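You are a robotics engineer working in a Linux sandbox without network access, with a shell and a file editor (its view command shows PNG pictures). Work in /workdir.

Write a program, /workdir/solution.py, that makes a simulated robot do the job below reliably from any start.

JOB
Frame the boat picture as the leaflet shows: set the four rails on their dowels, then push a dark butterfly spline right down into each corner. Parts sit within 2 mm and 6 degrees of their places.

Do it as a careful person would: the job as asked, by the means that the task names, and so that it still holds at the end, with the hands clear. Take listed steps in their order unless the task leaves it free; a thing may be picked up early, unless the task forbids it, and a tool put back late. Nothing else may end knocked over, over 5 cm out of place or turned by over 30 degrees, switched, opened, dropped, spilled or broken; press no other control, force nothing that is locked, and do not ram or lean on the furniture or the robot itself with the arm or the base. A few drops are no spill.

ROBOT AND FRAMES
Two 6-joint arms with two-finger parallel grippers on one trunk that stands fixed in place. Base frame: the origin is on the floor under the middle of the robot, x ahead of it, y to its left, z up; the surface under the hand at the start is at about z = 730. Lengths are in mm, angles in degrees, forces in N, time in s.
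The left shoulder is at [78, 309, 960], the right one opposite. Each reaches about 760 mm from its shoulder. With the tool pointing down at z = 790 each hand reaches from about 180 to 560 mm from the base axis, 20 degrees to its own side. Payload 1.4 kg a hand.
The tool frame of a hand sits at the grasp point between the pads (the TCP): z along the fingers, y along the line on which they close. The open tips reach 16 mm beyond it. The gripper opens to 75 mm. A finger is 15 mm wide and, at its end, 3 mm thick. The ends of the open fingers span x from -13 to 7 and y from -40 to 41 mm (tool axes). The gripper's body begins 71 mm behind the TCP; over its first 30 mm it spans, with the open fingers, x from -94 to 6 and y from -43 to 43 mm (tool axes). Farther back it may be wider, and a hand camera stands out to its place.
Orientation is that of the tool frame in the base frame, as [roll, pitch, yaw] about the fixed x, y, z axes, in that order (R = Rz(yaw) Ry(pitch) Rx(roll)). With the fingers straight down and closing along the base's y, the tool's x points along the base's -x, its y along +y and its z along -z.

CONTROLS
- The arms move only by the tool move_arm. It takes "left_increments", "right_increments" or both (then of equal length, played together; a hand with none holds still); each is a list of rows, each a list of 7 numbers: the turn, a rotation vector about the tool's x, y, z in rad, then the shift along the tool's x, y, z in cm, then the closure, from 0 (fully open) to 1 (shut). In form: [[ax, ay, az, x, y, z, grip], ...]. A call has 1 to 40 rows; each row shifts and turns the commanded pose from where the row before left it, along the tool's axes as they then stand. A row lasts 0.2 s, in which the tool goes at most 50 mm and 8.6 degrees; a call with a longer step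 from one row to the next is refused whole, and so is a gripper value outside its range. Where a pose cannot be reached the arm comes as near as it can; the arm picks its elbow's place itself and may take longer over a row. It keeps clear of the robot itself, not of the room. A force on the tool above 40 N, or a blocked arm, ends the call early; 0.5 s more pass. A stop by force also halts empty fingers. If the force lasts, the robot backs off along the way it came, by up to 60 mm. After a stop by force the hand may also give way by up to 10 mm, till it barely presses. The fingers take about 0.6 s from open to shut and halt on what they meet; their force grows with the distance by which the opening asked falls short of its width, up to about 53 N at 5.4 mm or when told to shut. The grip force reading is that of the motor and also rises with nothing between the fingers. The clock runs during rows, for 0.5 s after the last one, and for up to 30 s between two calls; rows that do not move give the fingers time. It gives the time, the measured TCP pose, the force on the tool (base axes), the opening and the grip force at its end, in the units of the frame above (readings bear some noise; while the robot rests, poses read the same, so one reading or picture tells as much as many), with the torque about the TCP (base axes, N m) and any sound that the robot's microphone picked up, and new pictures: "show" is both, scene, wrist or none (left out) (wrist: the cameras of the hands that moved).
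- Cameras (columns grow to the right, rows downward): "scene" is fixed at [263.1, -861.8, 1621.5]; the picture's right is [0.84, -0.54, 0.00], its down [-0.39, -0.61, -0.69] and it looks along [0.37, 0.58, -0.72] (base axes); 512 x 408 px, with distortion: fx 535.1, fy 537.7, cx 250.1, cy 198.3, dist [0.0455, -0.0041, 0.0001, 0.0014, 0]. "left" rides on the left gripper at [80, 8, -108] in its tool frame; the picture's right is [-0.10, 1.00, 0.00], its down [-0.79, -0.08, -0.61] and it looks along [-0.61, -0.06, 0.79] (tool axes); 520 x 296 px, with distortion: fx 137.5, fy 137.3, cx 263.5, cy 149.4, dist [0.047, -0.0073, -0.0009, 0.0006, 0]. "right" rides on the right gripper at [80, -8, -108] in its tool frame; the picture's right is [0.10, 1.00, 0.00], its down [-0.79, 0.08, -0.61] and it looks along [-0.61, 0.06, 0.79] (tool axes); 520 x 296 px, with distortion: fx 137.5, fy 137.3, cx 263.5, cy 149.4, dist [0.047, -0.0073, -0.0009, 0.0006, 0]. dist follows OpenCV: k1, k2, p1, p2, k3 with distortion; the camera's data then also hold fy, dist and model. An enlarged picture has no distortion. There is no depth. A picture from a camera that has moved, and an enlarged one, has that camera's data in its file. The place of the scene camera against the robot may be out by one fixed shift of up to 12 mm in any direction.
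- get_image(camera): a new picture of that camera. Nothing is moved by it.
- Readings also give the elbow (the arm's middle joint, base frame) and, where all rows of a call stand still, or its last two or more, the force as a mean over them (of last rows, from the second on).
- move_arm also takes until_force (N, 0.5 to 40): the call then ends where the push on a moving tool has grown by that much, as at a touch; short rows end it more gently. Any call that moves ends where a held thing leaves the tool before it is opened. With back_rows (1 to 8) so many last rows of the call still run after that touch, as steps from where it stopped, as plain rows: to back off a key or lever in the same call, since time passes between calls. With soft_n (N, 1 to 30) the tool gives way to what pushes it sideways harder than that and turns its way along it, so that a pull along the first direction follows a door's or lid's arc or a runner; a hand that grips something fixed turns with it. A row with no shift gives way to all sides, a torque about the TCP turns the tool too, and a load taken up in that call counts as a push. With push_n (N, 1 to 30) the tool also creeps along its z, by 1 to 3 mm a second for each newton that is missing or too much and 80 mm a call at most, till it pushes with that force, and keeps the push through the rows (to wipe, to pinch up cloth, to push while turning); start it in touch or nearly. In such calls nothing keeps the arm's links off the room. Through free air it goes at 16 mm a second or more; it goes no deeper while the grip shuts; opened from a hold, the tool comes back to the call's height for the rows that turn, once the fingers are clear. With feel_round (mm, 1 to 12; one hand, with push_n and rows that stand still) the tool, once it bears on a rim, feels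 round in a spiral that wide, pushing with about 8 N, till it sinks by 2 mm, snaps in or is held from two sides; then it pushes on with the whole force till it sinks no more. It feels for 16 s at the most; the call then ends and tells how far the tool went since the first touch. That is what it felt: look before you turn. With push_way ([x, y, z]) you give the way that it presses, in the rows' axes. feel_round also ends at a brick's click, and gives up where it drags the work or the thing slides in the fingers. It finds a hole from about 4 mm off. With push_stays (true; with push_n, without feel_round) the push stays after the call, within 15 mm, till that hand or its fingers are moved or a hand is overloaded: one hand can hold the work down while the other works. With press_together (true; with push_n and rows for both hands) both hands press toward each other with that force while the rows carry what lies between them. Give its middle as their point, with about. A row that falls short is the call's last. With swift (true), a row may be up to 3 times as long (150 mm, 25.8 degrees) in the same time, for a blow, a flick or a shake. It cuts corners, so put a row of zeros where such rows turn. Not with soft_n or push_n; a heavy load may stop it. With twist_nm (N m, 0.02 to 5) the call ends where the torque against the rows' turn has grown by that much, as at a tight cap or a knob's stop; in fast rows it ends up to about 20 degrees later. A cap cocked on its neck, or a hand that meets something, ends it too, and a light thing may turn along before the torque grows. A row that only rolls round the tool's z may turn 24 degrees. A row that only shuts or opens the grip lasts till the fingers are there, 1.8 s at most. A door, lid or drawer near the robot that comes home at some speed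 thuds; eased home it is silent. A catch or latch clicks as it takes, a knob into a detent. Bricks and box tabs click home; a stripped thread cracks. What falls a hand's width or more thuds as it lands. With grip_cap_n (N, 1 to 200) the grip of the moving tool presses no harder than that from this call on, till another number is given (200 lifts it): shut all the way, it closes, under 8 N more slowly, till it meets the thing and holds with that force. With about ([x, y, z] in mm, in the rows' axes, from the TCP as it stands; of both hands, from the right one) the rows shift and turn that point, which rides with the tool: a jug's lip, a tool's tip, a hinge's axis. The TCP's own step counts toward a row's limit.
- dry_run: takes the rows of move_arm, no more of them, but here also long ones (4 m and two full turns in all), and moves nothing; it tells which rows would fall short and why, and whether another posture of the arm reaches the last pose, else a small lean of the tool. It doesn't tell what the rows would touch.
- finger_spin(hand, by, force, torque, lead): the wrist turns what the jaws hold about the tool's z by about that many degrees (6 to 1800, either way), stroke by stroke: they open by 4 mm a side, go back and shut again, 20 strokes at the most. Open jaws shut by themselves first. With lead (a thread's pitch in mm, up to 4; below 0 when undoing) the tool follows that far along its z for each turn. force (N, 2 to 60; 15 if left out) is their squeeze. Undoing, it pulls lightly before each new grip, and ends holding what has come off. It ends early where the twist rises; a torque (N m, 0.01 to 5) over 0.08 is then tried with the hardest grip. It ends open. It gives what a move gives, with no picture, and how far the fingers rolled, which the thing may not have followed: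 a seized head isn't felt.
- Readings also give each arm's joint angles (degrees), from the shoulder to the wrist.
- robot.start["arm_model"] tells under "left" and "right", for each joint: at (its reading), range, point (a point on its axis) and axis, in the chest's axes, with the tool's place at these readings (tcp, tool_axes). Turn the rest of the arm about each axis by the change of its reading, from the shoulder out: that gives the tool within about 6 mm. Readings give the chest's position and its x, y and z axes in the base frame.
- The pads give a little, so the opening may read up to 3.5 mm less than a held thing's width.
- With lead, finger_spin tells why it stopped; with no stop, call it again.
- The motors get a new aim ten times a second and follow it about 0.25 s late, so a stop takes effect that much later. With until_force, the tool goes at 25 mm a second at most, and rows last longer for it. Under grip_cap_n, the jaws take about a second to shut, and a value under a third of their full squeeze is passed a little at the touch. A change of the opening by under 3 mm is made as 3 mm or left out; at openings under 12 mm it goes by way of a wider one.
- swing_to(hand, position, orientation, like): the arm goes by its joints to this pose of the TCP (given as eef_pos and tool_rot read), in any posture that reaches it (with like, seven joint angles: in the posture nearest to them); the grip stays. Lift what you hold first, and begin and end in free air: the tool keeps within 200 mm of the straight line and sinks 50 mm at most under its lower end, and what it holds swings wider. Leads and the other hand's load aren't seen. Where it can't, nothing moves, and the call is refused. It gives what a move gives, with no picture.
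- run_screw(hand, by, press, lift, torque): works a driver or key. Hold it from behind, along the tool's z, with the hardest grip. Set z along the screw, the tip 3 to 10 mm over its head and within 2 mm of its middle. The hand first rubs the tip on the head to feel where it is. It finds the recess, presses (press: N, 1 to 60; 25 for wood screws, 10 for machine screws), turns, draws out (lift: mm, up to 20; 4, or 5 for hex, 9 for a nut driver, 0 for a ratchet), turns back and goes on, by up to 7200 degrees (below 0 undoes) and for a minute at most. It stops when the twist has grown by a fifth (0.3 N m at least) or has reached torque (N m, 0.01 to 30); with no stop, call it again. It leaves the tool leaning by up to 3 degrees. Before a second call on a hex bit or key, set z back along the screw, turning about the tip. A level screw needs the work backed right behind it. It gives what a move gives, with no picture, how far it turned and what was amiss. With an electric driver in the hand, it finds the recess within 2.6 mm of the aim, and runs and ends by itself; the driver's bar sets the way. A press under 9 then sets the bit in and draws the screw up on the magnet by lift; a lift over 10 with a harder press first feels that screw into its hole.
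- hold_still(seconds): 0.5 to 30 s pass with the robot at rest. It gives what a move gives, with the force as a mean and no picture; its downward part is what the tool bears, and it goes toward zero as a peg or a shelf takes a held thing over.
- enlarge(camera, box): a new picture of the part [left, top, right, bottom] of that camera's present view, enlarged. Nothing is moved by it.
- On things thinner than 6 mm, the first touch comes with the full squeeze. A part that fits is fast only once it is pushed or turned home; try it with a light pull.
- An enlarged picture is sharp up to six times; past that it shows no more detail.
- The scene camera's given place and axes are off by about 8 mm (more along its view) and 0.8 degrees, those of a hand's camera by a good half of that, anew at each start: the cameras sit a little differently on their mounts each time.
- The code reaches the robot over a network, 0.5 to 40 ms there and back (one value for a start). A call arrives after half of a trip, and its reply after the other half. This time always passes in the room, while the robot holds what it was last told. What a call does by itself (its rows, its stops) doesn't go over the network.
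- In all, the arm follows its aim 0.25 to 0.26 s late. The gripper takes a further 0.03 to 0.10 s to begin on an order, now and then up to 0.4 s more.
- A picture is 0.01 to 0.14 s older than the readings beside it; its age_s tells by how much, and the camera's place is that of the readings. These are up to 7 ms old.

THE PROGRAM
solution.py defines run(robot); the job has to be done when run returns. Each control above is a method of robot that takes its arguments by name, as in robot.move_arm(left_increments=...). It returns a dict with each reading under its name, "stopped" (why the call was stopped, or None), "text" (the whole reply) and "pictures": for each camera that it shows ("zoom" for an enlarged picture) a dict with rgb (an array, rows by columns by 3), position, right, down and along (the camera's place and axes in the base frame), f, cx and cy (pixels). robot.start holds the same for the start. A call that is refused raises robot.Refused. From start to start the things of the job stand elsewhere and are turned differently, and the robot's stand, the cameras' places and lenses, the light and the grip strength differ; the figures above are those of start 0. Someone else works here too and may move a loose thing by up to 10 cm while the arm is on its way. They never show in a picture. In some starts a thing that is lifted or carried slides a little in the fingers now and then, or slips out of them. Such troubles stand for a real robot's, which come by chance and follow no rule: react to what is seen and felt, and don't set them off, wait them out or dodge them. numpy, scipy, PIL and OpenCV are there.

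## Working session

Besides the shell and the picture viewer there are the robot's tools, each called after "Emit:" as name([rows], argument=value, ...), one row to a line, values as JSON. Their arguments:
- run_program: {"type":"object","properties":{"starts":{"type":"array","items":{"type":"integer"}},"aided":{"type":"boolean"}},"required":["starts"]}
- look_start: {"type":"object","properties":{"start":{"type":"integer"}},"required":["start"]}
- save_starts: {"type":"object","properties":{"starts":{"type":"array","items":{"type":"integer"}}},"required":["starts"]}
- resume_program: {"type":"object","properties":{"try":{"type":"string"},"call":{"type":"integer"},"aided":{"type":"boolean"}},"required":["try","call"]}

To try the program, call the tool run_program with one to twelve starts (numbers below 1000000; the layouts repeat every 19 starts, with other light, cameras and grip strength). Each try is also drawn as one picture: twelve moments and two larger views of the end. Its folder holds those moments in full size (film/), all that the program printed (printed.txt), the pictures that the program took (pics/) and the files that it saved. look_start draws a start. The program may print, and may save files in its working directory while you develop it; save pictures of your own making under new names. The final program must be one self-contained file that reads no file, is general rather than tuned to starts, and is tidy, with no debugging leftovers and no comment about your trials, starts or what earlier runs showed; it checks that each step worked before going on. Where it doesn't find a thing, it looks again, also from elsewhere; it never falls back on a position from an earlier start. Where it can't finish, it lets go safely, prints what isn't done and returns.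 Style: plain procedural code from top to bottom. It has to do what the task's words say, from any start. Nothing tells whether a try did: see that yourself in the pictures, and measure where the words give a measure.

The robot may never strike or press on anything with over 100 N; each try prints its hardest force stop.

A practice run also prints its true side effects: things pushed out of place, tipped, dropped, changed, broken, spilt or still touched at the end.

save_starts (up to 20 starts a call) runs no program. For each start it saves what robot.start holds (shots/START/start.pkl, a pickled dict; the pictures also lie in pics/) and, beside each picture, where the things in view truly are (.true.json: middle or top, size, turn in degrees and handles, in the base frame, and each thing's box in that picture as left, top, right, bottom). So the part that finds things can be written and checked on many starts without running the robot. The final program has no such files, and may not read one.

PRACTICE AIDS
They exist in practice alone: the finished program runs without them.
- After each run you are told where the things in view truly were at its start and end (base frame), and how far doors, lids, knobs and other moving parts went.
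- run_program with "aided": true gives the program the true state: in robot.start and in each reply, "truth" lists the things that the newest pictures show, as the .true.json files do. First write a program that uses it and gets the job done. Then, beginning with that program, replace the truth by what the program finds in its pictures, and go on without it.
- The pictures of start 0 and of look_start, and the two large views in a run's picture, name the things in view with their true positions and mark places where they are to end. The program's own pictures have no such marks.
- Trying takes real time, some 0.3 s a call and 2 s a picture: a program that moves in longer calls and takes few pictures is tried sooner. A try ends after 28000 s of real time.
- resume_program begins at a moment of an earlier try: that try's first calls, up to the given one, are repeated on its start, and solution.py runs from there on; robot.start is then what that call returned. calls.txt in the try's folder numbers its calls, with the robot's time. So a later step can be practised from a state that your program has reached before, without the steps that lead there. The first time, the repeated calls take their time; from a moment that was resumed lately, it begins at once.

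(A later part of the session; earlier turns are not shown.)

View /workdir/v/a.png

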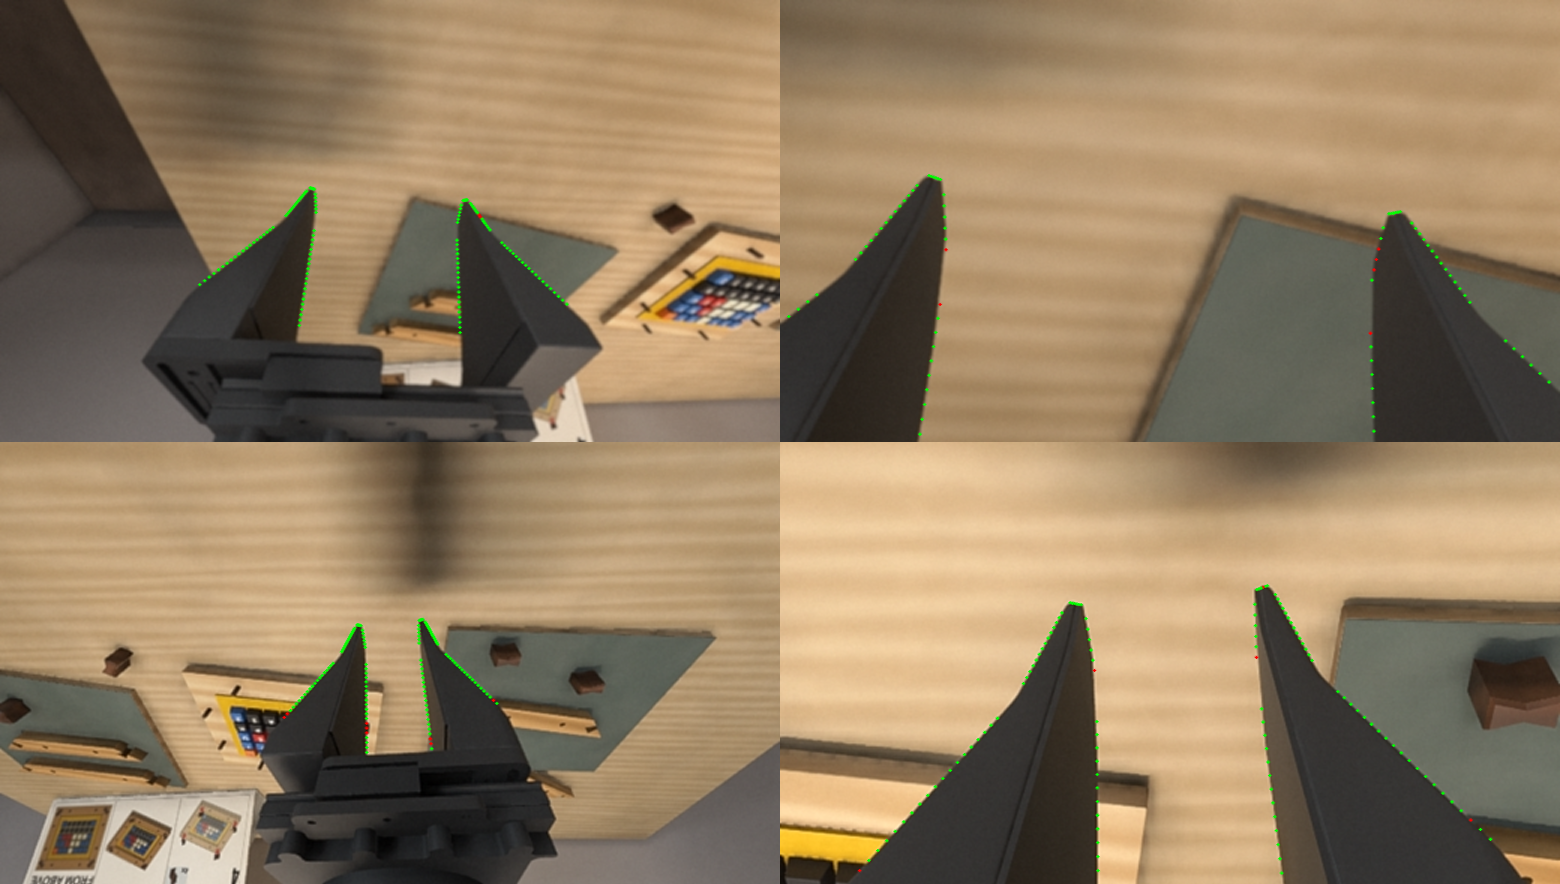

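```bash
cd /workdir && ls && cat xlib.py && cat trk.py
```

```text
ba.py
dump.py
e2.py
e3.py
e4.py
g1.py
g2.py
g3.py
g4.py
g5.py
g6.py
g7.py
kin.py
pics
runs
sheet.py
shots
solution.py
start0
trk.py
v
xlib.py
import numpy as np, cv2, pickle, time
from scipy.spatial.transform import Rotation as Ro
np.set_printoptions(precision=2,suppress=True,linewidth=160)
def Rx(a): return Ro.from_euler('x',a,degrees=True).as_matrix()
def Ry(a): return Ro.from_euler('y',a,degrees=True).as_matrix()
def Rz(a): return Ro.from_euler('z',a,degrees=True).as_matrix()
def pose(R,p):
    T=np.eye(4);T[:3,:3]=R;T[:3,3]=p;return T
def inv(T): return pose(T[:3,:3].T,-T[:3,:3].T@T[:3,3])
SG={'left':-1,'right':1}
def base(h): return np.array([60,-300*SG[h],960.])
def fk(h,q):
    s=SG[h]
    R=Rz(s*q[0]);p=base(h)+R@[20,0,0]
    R=R@Ry(q[1]);p=p+R@[0,0,264]
    R=R@Ry(q[3]);p=p+R@[-60,0,245]
    R=R@Ry(q[4]);p=p+R@[0,0,74]
    R=R@Rx(s*(q[5]-90))@Rz(s*q[6]);p=p+R@[44,0,166.3]
    return pose(R,p)
def ik(h,T):
    s=SG[h];R=T[:3,:3];W=T[:3,3]-R@[44,0,166.3]-base(h)
    a=np.degrees(np.arctan2(W[1],W[0]))
    M=Rz(-a)@R
    ph,be,ga=Ro.from_matrix(M).as_euler('YXZ',degrees=True)
    ph%=360
    u=np.hypot(W[0],W[1])-20-74*np.sin(np.radians(ph));v=W[2]-74*np.cos(np.radians(ph))
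    L=np.hypot(60,245);d=np.hypot(u,v)
    c=(d*d-264**2-L*L)/(2*264*L)
    if c>1: return None
    e=np.arccos(c)
    q2=np.degrees(np.arctan2(u,v)-np.arctan2(L*np.sin(e),264+L*np.cos(e)))
    q4=np.degrees(e+np.arctan2(60,245))
    return np.array([s*a,q2,0,q4,ph-q2-q4,90+s*be,s*ga])
def toolT(r,h): return pose(Ro.from_euler('xyz',r[h+'_tool_rot'],degrees=True).as_matrix(),r[h+'_eef_pos'])
def down(yaw,p,pitch=0,roll=0):
    "tool x points along yaw; pitch>0 points the fingers toward -x of tool"
    return pose(Rz(yaw)@Rx(180)@Ry(-pitch)@Rx(roll),p)
def camT(pic): return pose(np.array([pic['right'],pic['down'],pic['along']]).T,pic['position'])
class Log:
    def __init__(s,robot):
        s.r=robot;s.log=[('start',{},robot.start)];s.last=robot.start;s.cmd={h:toolT(robot.start,h) for h in SG};s.g={h:0. for h in SG}
    def call(s,name,**k):
        r=getattr(s.r,name)(**k);s.log.append((name,k,r))
        if 't' in r: s.last=r
        return r
    def save(s): pickle.dump(s.log,open('log.pkl','wb'))
    def swing(s,h,T):
        r=s.call('swing_to',hand=h,position=[float(x) for x in T[:3,3]],orientation=[float(x) for x in Ro.from_matrix(T[:3,:3]).as_euler('xyz',degrees=True)])
        s.cmd[h]=T.copy();return r
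    def rows(s,h,T,step=25,ang=6,n=None):
        A=s.cmd[h];rv=Ro.from_matrix(A[:3,:3].T@T[:3,:3]).as_rotvec();d=T[:3,3]-A[:3,3]
        n=n or int(max(1,np.ceil(np.linalg.norm(d)/step),np.ceil(np.degrees(np.linalg.norm(rv))/ang)))
        out=[]
        for i in range(n):
            R=A[:3,:3]@Ro.from_rotvec(rv*i/n).as_matrix()
            out.append([float(x) for x in (*(rv/n),*(R.T@d/n/10),s.g[h])])
        return out
    def go(s,h,T,step=25,ang=6,still=1,n=None,**k):
        rows=s.rows(h,T,step,ang,n)+[[0.]*6+[s.g[h]]]*still
        for i in range(0,len(rows),40):
            r=s.call('move_arm',**{h+'_increments':rows[i:i+40]},**k)
        s.cmd[h]=T.copy();return r
    def grip(s,h,g,still=2,**k):
        s.g[h]=float(g);return s.call('move_arm',**{h+'_increments':[[0.]*6+[float(g)]]*(1+still)},**k)
    def zoom(s,h,c=(263,149),k=2):
        w,hh=260/k,148/k
        x=min(max(c[0],w),520-w);y=min(max(c[1],hh),296-hh)
        return s.call('enlarge',camera=h,box=[int(round(v)) for v in(x-w,y-hh,x+w,y+hh)])['pictures']['zoom']
    def rep(s,tag,h):
        r=s.last;print(tag,r['t'],r[h+'_eef_pos'],r[h+'_tool_rot'],'F',r[h+'_contact_force'],'w',r[h+'_gripper_width'],r['stopped'])
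from xlib import *
from scipy.ndimage import gaussian_filter1d
ANY,DARK,MAT=0,1,2
def tf(T,P): return P@T[:3,:3].T+T[:3,3]
def seg(a,b,step,kind,grp,trim=1.0):
    a=np.array(a,float);b=np.array(b,float);L=np.linalg.norm(b-a);n=max(1,int(round((L-2*trim)/step)))
    s=trim+(np.arange(n)+.5)/n*(L-2*trim);d=(b-a)/L
    return np.c_[a+s[:,None]*d,np.tile(d,(n,1)),np.full(n,kind),np.full(n,grp)]
def loop(poly,z,step,kind,grp,trim=1.0):
    return np.vstack([seg((*poly[i],z),(*poly[(i+1)%len(poly)],z),step,kind,grp,trim) for i in range(len(poly))])
def rect(a,b,c=(0,0)): return np.array([(-a,-b),(a,-b),(a,b),(-a,b)],float)+c
def circ(c,r,z,n,kind,grp):
    t=np.arange(n)*2*np.pi/n
    return np.c_[c[0]+r*np.cos(t),c[1]+r*np.sin(t),np.full(n,z),-np.sin(t),np.cos(t),np.zeros(n),np.full(n,kind),np.full(n,grp)]
def hidden(P,C,poly,z0,z1):
    d=C-P;L=np.linalg.norm(d,axis=1)
    dz=np.where(abs(d[:,2])<1e-6,1e-6,d[:,2])
    ta=(z0+.05-P[:,2])/dz;tb=(z1-.05-P[:,2])/dz
    t0=np.maximum(np.minimum(ta,tb),0.6/L);t1=np.minimum(np.maximum(ta,tb),1)
    a=P[:,:2]+t0[:,None]*d[:,:2];b=P[:,:2]+t1[:,None]*d[:,:2]
    u=poly[None]-a[:,None];v=np.roll(u,-1,1);e=(b-a)[:,None]
    cr=lambda p,q:p[...,0]*q[...,1]-p[...,1]*q[...,0]
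    uv=cr(u,v)
    cross=(cr(e,u)*cr(e,v)<0)&(uv*cr(u-e,v-e)<0)
    inside=(((u[...,1]>0)!=(v[...,1]>0))&(uv*(v[...,1]-u[...,1])>0)).sum(1)%2==1
    return (t1>t0)&(cross.any(1)|inside)
def prep(pic):
    rgb=pic['rgb'].astype(np.float32)
    return dict(img=(rgb/255)**GAM,rgb=pic['rgb'],f=pic['f'],c=np.array([pic['cx'],pic['cy']])+OFF,T=camT(pic),mask=None)
OFF=-0.5;GAM=2.2
def px(v,X): return X[:,:2]/np.maximum(X[:,2:3],1)*v['f']+v['c']
def measure(v,Tco,S,rng):
    X=tf(Tco,S[:,:3]);u=px(v,X);t=px(v,tf(Tco,S[:,:3]+.1*S[:,3:6]))-u
    t/=np.linalg.norm(t,axis=1,keepdims=True)+1e-9;n=np.c_[-t[:,1],t[:,0]]
    R=int(rng)+3;s=np.arange(-R,R+.1,.5);H,W=v['img'].shape[:2]
    ok=(X[:,2]>20)&(u[:,0]>3)&(u[:,0]<W-4)&(u[:,1]>3)&(u[:,1]<H-4)
    prof=0
    for k in(-1,0,1):
        g=((u+k*t)[:,None]+s[None,:,None]*n[:,None]).astype(np.float32)
        prof=prof+cv2.remap(v['img'],g[...,0],g[...,1],cv2.INTER_LINEAR,borderMode=cv2.BORDER_REPLICATE)/3
    d=gaussian_filter1d(prof,1.4,axis=1,order=1,mode='nearest')*2
    kind=S[:,6:7]
    r=np.where(kind==DARK,d.mean(2),np.where(kind==MAT,d[...,2],np.sqrt((d*d).mean(2))))
    ld=gaussian_filter1d(np.sqrt(prof**(1/GAM)*255+4),1.4,axis=1,order=1,mode='nearest')*2
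    st=np.where(kind==DARK,ld.mean(2),np.where(kind==MAT,ld[...,2]-.5*(ld[...,0]+ld[...,1]),np.sqrt((ld*ld).mean(2))))
    pk=np.zeros_like(r,bool);pk[:,1:-1]=(r[:,1:-1]>=r[:,:-2])&(r[:,1:-1]>r[:,2:])
    sc=np.where(pk&(abs(s)<=rng)&(st>.08),np.sqrt(np.maximum(st,0))*np.exp(-.5*(s/(.7*rng))**2),0)
    j=np.clip(sc.argmax(1),1,len(s)-2);i=np.arange(len(S))
    a,b,c=r[i,j-1],r[i,j],r[i,j+1]
    off=s[j]+.25*(a-c)/np.minimum(a-2*b+c,-1e-6)
    if v['mask'] is not None:
        ui=np.clip(u,0,[W-1,H-1]).astype(int);ok&=v['mask'][ui[:,1],ui[:,0]]==0
    return ok,ok&(sc.max(1)>0),u,n,off,st[i,j],X
def visible(S,C,prisms):
    k=np.ones(len(S),bool)
    for p in prisms: k&=~hidden(S[:,:3],C,*p)
    return k
def step(T,d): return T@pose(Ro.from_rotvec(d[3:]).as_matrix(),d[:3])
def fit(views,model,T,rngs,sig=(30,30,30,.2,.2,.2),T0=None):
    T0=T if T0 is None else T0
    for rng in rngs:
        M=[]
        for v in views:
            Tco=inv(v['T'])@T;S=model(inv(Tco)[:3,3],rng)
            ok,got,u,n,off,r,X=measure(v,Tco,S,rng)
            M.append((v,S[got],u[got]+n[got]*off[got,None],n[got],np.minimum(r[got]/.5,1),ok.sum()))
        for it in range(4):
            e0=inv(T0)@T;e0=np.r_[e0[:3,3],Ro.from_matrix(e0[:3,:3]).as_rotvec()]
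            A=np.diag(1/np.array(sig)**2);g=-A@e0;res=[]
            for v,S,q,n,w,_ in M:
                Tco=inv(v['T'])@T;X=tf(Tco,S[:,:3]);e=((q-px(v,X))*n).sum(1)
                G=np.c_[n,-(n*X[:,:2]).sum(1)/X[:,2]]*(v['f']/X[:,2:3])@Tco[:3,:3]
                J=np.c_[G,np.cross(S[:,:3],G)]
                sc=max(.5,rng*.5*.7**it);ww=w/(1+(e/sc)**2)**2/max(1,sc)**2
                A+=J.T@(J*ww[:,None]);g+=J.T@(e*ww);res.append(e)
            T=step(T,np.linalg.solve(A,g))
    e=np.concatenate(res)
    return T,dict(M=M,A=A,score=(abs(e)<1).sum()/max(1,sum(m[5] for m in M)),n=(abs(e)<1).sum())
def draw(v,model,T,sc=2):
    im=cv2.resize(v['rgb'][...,::-1],None,fx=sc,fy=sc,interpolation=cv2.INTER_CUBIC)
    Tco=inv(v['T'])@T;S=model(inv(Tco)[:3,3],1.5)
    ok,got,u,n,off,r,X=measure(v,Tco,S,2)
    for i in np.where(ok)[0]:
        cv2.circle(im,tuple(int(x) for x in ((u[i]+.5)*sc-.5)*8),8,(0,255,0) if got[i] and abs(off[i])<.7 else (0,0,255),-1,cv2.LINE_AA,3)
    return im
def dowel(c,C,r,h,ch,grp):
    d=C[:2]-c;a=np.arctan2(d[1],d[0]);out=[]
    el=np.arctan2(C[2]-h,np.hypot(*d))
    for sg in(1,-1):
        p=c+r*np.array([np.cos(a+sg*np.pi/2),np.sin(a+sg*np.pi/2)])
        A,B=(*p,0),(*p,h-ch)
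        out.append(seg(*((A,B) if sg>0 else (B,A)),2,DARK,grp))
    for t0,z,rr,g in((a,0,r,1),(a+np.pi,h-ch,r,2)):
        t=t0+np.array([-.8,-.4,0,.4,.8]);n=5
        out.append(np.c_[c[0]+rr*np.cos(t),c[1]+rr*np.sin(t),np.full(n,z),-np.sin(t),np.cos(t),np.zeros(n),np.full(n,DARK),np.full(n,grp+g)])
    return np.vstack(out)
PP=dict(bx=110,by=91,bz=10,mx=81.5,my=62.5,mz=1.,dlx=52,dly=77,dsx=96,dsy=33,dr=3,dh=12,kp=19.05,kz=18,ka=6.3,kb=6.3,kx=0,ky=0,kbot=9,kbz=1)
def picture_S(p,C):
    out=[loop(rect(p['mx'],p['my']),p['mz'],3,MAT,0),loop(rect(p['bx'],p['by']),0,4,ANY,1),loop(rect(p['bx'],p['by']),-p['bz'],4,ANY,2)]
    for sx in(-1,1):
        for sy in(-1,1):
            out+=[dowel(np.array([sx*p['dlx'],sy*p['dly']]),C,p['dr'],p['dh'],1,3),dowel(np.array([sx*p['dsx'],sy*p['dsy']]),C,p['dr'],p['dh'],1,3)]
    for i in range(-3,4):
        for j in range(-2,3):
            out.append(loop(rect(p['ka'],p['kb'],(i*p['kp']+p['kx'],j*p['kp']+p['ky'])),p['kz'],4,ANY,6,2))
    return np.vstack(out)
def picture_model(p):
    def m(C,rng):
        S=picture_S(p,C);S=np.c_[S,np.arange(len(S))]
        if rng>5: S=S[S[:,7]==0]
        return S[visible(S,C,[(rect(p['bx'],p['by']),-p['bz'],0),(rect(64,45),0,p['kz']-.5)])]
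    return m
PP.update({'bz': 11.3, 'mx': 81.5, 'my': 62.5, 'mz': 2.1, 'dr': 2.9, 'dh': 15.3, 'kp': 19.2, 'kz': 12.76, 'ka': 6.8, 'kb': 7.21})
RP=dict(hl=52,hs=33,ol=110,os=91,w=14,h=14.,hr=3.4,g=0.2,n0=16,na=4.2,nb=6.8,nd=11.4,cut=.7)
def rail_poly(p,long):
    "outer side is +y"
    o=p['ol'] if long else p['os'];w=p['w'];s=np.sqrt(.5)
    u=np.array([s,s]);n=np.array([-s,s]);A=np.array([o-28,-14.])
    m=lambda a,d:A+a*u+d*n
    k=p['g']/s
    half=[(o-14-w-k,-w),m(p['n0']-p['na'],p['g']),m(p['n0']-p['nb'],p['nd']),m(p['n0']+p['nb'],p['nd']),m(p['n0']+p['na'],p['g']),(o-14+w-k,w)]
    half=np.array(half,float)
    return np.vstack([half,half[::-1]*(-1,1)])
def rail_S(p,C,long):
    poly=rail_poly(p,long);h=p['h']/2;hx=p['hl'] if long else p['hs']
    out=[loop(poly,h,2.3,ANY,0),loop(poly,-h,2.3,ANY,1)]+[seg((*q,-h),(*q,h),2.3,ANY,2) for q in poly]
    out+=[circ((s*hx,0),p['hr'],h,16,DARK,3) for s in(-1,1)]
    return np.vstack(out)
def rail_model(p,long):
    def m(C,rng):
        S=rail_S(p,C,long);S=np.c_[S,np.arange(len(S))]
        return S[visible(S,C,[(rail_poly(p,long),-p['h']/2,p['h']/2)])]
    return m
SP=dict(l=11,e=6.5,w=3.9,h=12,cz=3.,cl=.3,cw=1.,cz2=3.1,cl2=.3,cw2=1.)
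def spline_poly(l,e,w): return np.array([(l,-e),(l,e),(0,w),(-l,e),(-l,-e),(0,-w)],float)
def spline_S(p,C):
    b=spline_poly(p['l'],p['e'],p['w']);h=p['h']
    t=spline_poly(p['l']-p['cl'],p['e']-p['cw'],p['w']-p['cw']);t2=spline_poly(p['l']-p['cl2'],p['e']-p['cw2'],p['w']-p['cw2'])
    out=[loop(t,h,1.1,ANY,0,.7),loop(t2,-h,1.1,ANY,1,.7),loop(b,h-p['cz'],1.1,ANY,2,.7)]
    for q,a,c in zip(b,t,t2): out+=[seg((*q,-h+p['cz2']),(*q,h-p['cz']),1.1,ANY,3,.3),seg((*q,h-p['cz']),(*a,h),1.1,ANY,4,.3),seg((*q,p['cz2']-h),(*c,-h),1.1,ANY,5,.3)]
    return np.vstack(out)
def spline_model(p):
    def m(C,rng):
        S=spline_S(p,C);S=np.c_[S,np.arange(len(S))];h=p['h']
        return S[visible(S,C,[(spline_poly(p['l']-.05,p['e']-.05,p['w']-.05),-h+p['cz2'],h-p['cz']),(spline_poly(p['l']-p['cl'],p['e']-p['cw'],p['w']-p['cw']),-h,h)])]
    return m
def mount(h):
    s=-SG[h];a=np.array([-80,-8*s,104.]);a=np.array([-0.609,-0.0608*s,0.791]);a/=np.linalg.norm(a)
    r=np.array([-0.098*s,0.995,0]);r-=a*(a@r);r/=np.linalg.norm(r)
    return pose(np.array([r,np.cross(a,r),a]).T,[80,8*s,-108])
FP=dict(x0=4.5,t0=3,z0=16,x1=6.5,y1=6.5,z1=-10,x2=10,y2=21,z2=-52,xb=-4.5,zb=15.5,yb=0,xc=-28,yc=1.5,zc=-35,xa=4.3,za=15.5)
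def finger_S(p,w):
    out=[]
    for sg in(1,-1):
        V=np.array([(p['xc'],p['yc'],p['zc']),(p['xb'],p['yb'],p['zb']),(p['xa'],0,p['za']),(p['x0'],p['t0'],p['z0']),(p['x1'],p['y1'],p['z1']),(p['x2'],p['y2'],p['z2'])],float)
        V[:,1]=sg*(V[:,1]+w/2)
        for i in range(5):
            a,b=(V[i],V[i+1]) if sg<0 else (V[i+1],V[i])
            if i==2: s=seg(a,b,.55,DARK,i,.5)
            else: s=seg(a,b,1.7,DARK,i,1.3)
            out.append(s)
    return np.vstack(out)
FP={'x0': 4.5, 't0': 3.5, 'z0': 16.0, 'x1': 6.65, 'y1': 7.04, 'z1': -11.64, 'x2': 9.83, 'y2': 20.8, 'z2': -52.13, 'xb': -5.47, 'zb': 14.88, 'yb': 0.36, 'xc': -30.26, 'yc': 0, 'zc': -35.0, 'xa': 4.76, 'za': 15,'ya':.3}
def finger_S(p,w):
    out=[]
    for sg in(1,-1):
        V=np.array([(p['xc'],p['yc'],p['zc']),(p['xb'],p['yb'],p['zb']),(p['xa'],p['ya'],p['za']),(p['x0'],p['t0'],p['z0']),(p['x1'],p['y1'],p['z1']),(p['x2'],p['y2'],p['z2'])],float)
        V[:,1]=sg*(V[:,1]+w/2)
        for i,n in enumerate((20,6,6,14,20)):
            a,b=(V[i],V[i+1]) if sg<0 else (V[i+1],V[i])
            L=np.linalg.norm(a-b)
            out.append(seg(a,b,L*.8/n,DARK,i,L*.1))
    return np.vstack(out)
```

```bash
cd /workdir && cat ba.py && cat e4.py && cat g7.py && cat dump.py && cat sheet.py
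```

```text
from trk import *
import trk
def bundle(groups,Sfun,modelf,p,names,rngs,verbose=True):
    "groups: list of [views,T]"
    for rng in rngs:
        m=modelf(p);n=len(names)+2;A=np.eye(n)*1e-2;g=np.zeros(n);tot=0;cnt=0
        for G in groups:
            G[1],info=fit(G[0],m,G[1],[rng],sig=(30,30,30,.3,.3,.3))
            Js=[];Jp=[];es=[];ws=[]
            for v,S,q,nn,w,_ in info['M']:
                Tco=inv(v['T'])@G[1];C=inv(Tco)[:3,3];idx=S[:,-1].astype(int)
                X=tf(Tco,S[:,:3]);e=((q-px(v,X))*nn).sum(1)
                Gm=np.c_[nn,-(nn*X[:,:2]).sum(1)/X[:,2]]*(v['f']/X[:,2:3])@Tco[:3,:3]
                S0=Sfun(p,C)
                cols=[]
                for k in names:
                    p2=dict(p);p2[k]+=1e-4;S1=Sfun(p2,C)
                    cols.append((Gm*(S1[idx,:3]-S0[idx,:3])).sum(1)/1e-4 if len(S1)==len(S0) else 0*e)
                cols+=[nn[:,0],nn[:,1]]
                Js.append(np.c_[Gm,np.cross(S[:,:3],Gm)]);Jp.append(np.array(cols).T);es.append(e);ws.append(w/(1+(e/(rng*.4))**2)**2)
            Js=np.vstack(Js);Jp=np.vstack(Jp);e=np.concatenate(es);w=np.concatenate(ws)[:,None]
            B=Js.T@(Jp*w);Ai=np.linalg.inv(Js.T@(Js*w)+1e-6*np.eye(6))
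            A+=Jp.T@(Jp*w)-B.T@Ai@B;g+=Jp.T@(e*w[:,0])-B.T@Ai@(Js.T@(e*w[:,0]));tot+=np.median(abs(e));cnt+=1
        A[-1,-1]+=1e9;A[-2,-2]+=1e9
        d=np.linalg.solve(A,g)
        for k,x in zip(names,d): p[k]+=x
        if verbose: print(rng,round(tot/cnt,3),{k:round(float(p[k]),2) for k in names})
    return p
def run(robot):
    L=Log(robot);rng=np.random.default_rng(1)
    pc=np.array([t['centre'] for t in robot.start['truth'] if t['name']=='boat picture'][0])
    try:
        for h in SG:
            o='left' if h=='right' else 'right'
            L.go(o,down(180,(300,-420*SG[o],930)))
            n=0;q0=np.array(L.last[h+'_joint angles'])
            while n<30:
                T=down(rng.uniform(0,360),(0,0,0),rng.uniform(-25,25),rng.uniform(-20,20))
                v=T[:3,:3]@[-.45,0,.89];d=rng.uniform(190,290)
                c=pc-v*d+np.r_[rng.normal(0,20,2),0]
                T[:3,3]=c-T[:3,:3]@[80,0,-108]
                q=ik(h,T)
                if q is None or q[3]<30 or abs(q[4])>85 or abs(q[6])>112 or T[2,3]<810 or T[2,3]>900 or T[0,3]<330: continue
                q0=ik(h,L.cmd[h]);N=int(abs(q-q0).max()/5)+3
                rows=[]
                for i in range(1,N+1):
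                    Ti=fk(h,q0+(q-q0)*i/N);rows+=L.rows(h,Ti,45,8);L.cmd[h]=Ti
                rows+=[[0.]*7]*4
                for i in range(0,len(rows),40): L.call('move_arm',**{h+'_increments':rows[i:i+40]})
                L.zoom(h,k=1.7,c=(263,125));n+=1
                if n%5==0:
                    for d in((0,0,6),(0,0,-6)):
                        T=L.cmd[h].copy();T[:3,3]+=d;L.go(h,T,still=3,n=2)
                    L.zoom(h,k=1.7,c=(263,125))
    finally: L.save()
from trk import *
from sheet import sheet
from scipy.optimize import least_squares
log=pickle.load(open('runs/005_start3/log.pkl','rb'))
Z=[];last=None
for n,k,r in log:
    if 't' in r: last=r
    if n=='enlarge': Z.append((r['pictures']['zoom'],last))
G=[]
for h,a in(('right',3),('left',15)):
    vs=[]
    for i in range(a,a+8):
        v=prep(Z[i][0]);v['w']=Z[i][1][h+'_gripper_width'];v['T']=mount(h);vs.append(v)
    G.append([vs,np.eye(4)])
names=[k for k in FP if k not in('x0','z0','zc')]
for rng in(14,14,10,10,8,6,4,3,3,3,3,2,2,2,2,2):
    obs=[]
    for gi,(vs,T) in enumerate(G):
        for v in vs:
            S=finger_S(FP,v['w']);ok,got,u,n,off,r,X=measure(v,inv(v['T'])@T,S,rng)
            obs.append((gi,v,got,u+n*off[:,None],n,S))
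    def res(x):
        p=dict(FP);p.update(zip(names,x[12:]));out=[x[:12]/np.tile([4,4,4,.008,.008,.008],2),(x[12:]-[FP[k] for k in names])/2]
        for gi,v,got,q,n,S0 in obs:
            S=finger_S(p,v['w'])
            if len(S)!=len(S0): S=S0
            X=tf(inv(v['T'])@step(np.eye(4),x[6*gi:6*gi+6]),S[:,:3]);out.append(((q-px(v,X))*n).sum(1)[got])
        return np.concatenate(out)
    x0=np.r_[np.concatenate([np.r_[T[:3,3],Ro.from_matrix(T[:3,:3]).as_rotvec()] for _,T in G]),[FP[k] for k in names]]
    w=np.ones(len(res(x0)));np_=12+len(names);w[np_:]=.3/(1+(res(x0)[np_:]/(rng/2))**2);r=least_squares(lambda x:res(x)*w,x0,max_nfev=8);x=r.x;r.fun=res(x)
    for gi in(0,1): G[gi][1]=step(np.eye(4),x[6*gi:6*gi+6])
    FP.update(zip(names,x[12:]))
print(np.median(abs(r.fun)),x[:12].round(3),{k:round(float(v),2) for k,v in FP.items()})
ims=[]
for gi,i in((0,0),(0,1),(1,4),(1,5)):
    v=G[gi][0][i];ims.append(draw(v,lambda C,r:finger_S(FP,v['w']),G[gi][1],1.5))
sheet(ims,2,'v/a.png')
import json,pickle,sys
import numpy as np
for s in range(19):
    t=json.load(open(f'shots/{s}/pics/000_scene.true.json'))
    d=pickle.load(open(f'shots/{s}/start.pkl','rb'))
    print('start',s,d['left_eef_pos'],d['right_eef_pos'],d['chest position'],d['pictures']['scene']['position'],d['pictures']['scene']['along'],d['pictures']['scene']['f'],d['pictures']['left']['f'],d['pictures']['right']['f'])
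    for th in t['things']:
        print('    ',th['name'],th['centre'],th['size'],th['yaw'],th['tilt'],{k:v for k,v in th.items() if k not in('name','centre','size','yaw','tilt','box','foot_top_z')})
import sys,glob,cv2,numpy as np
def sheet(ims,cols,out,labels=None,scale=1):
    H=max(i.shape[0] for i in ims);W=max(i.shape[1] for i in ims)
    L=[]
    for k,i in enumerate(ims):
        o=np.zeros((H,W,3),np.uint8);o[:i.shape[0],:i.shape[1]]=i
        if labels: cv2.putText(o,str(labels[k]),(3,14),0,0.5,(0,255,255),1)
        L.append(o)
    while len(L)%cols: L.append(L[0]*0)
    S=np.vstack([np.hstack(L[i:i+cols]) for i in range(0,len(L),cols)])
    if scale!=1: S=cv2.resize(S,None,fx=scale,fy=scale,interpolation=cv2.INTER_AREA if scale<1 else cv2.INTER_CUBIC)
    cv2.imwrite(out,S)
if __name__=='__main__':
    d=glob.glob(f'runs/{int(sys.argv[1]):03d}_*')[0]
    f=sorted(glob.glob(d+'/pics/*.png'))
    f=[x for x in f if '/000_' not in x]
    idx=eval(sys.argv[2]);cols=int(sys.argv[3]);sc=float(sys.argv[4]) if len(sys.argv)>4 else 1
    idx=[i for i in idx if i<len(f)]
    sheet([cv2.imread(f[i]) for i in idx],cols,'v/a.png',[f'{i} '+f[i].split('/')[-1][:-4] for i in idx],sc)
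    print(len(f))
```

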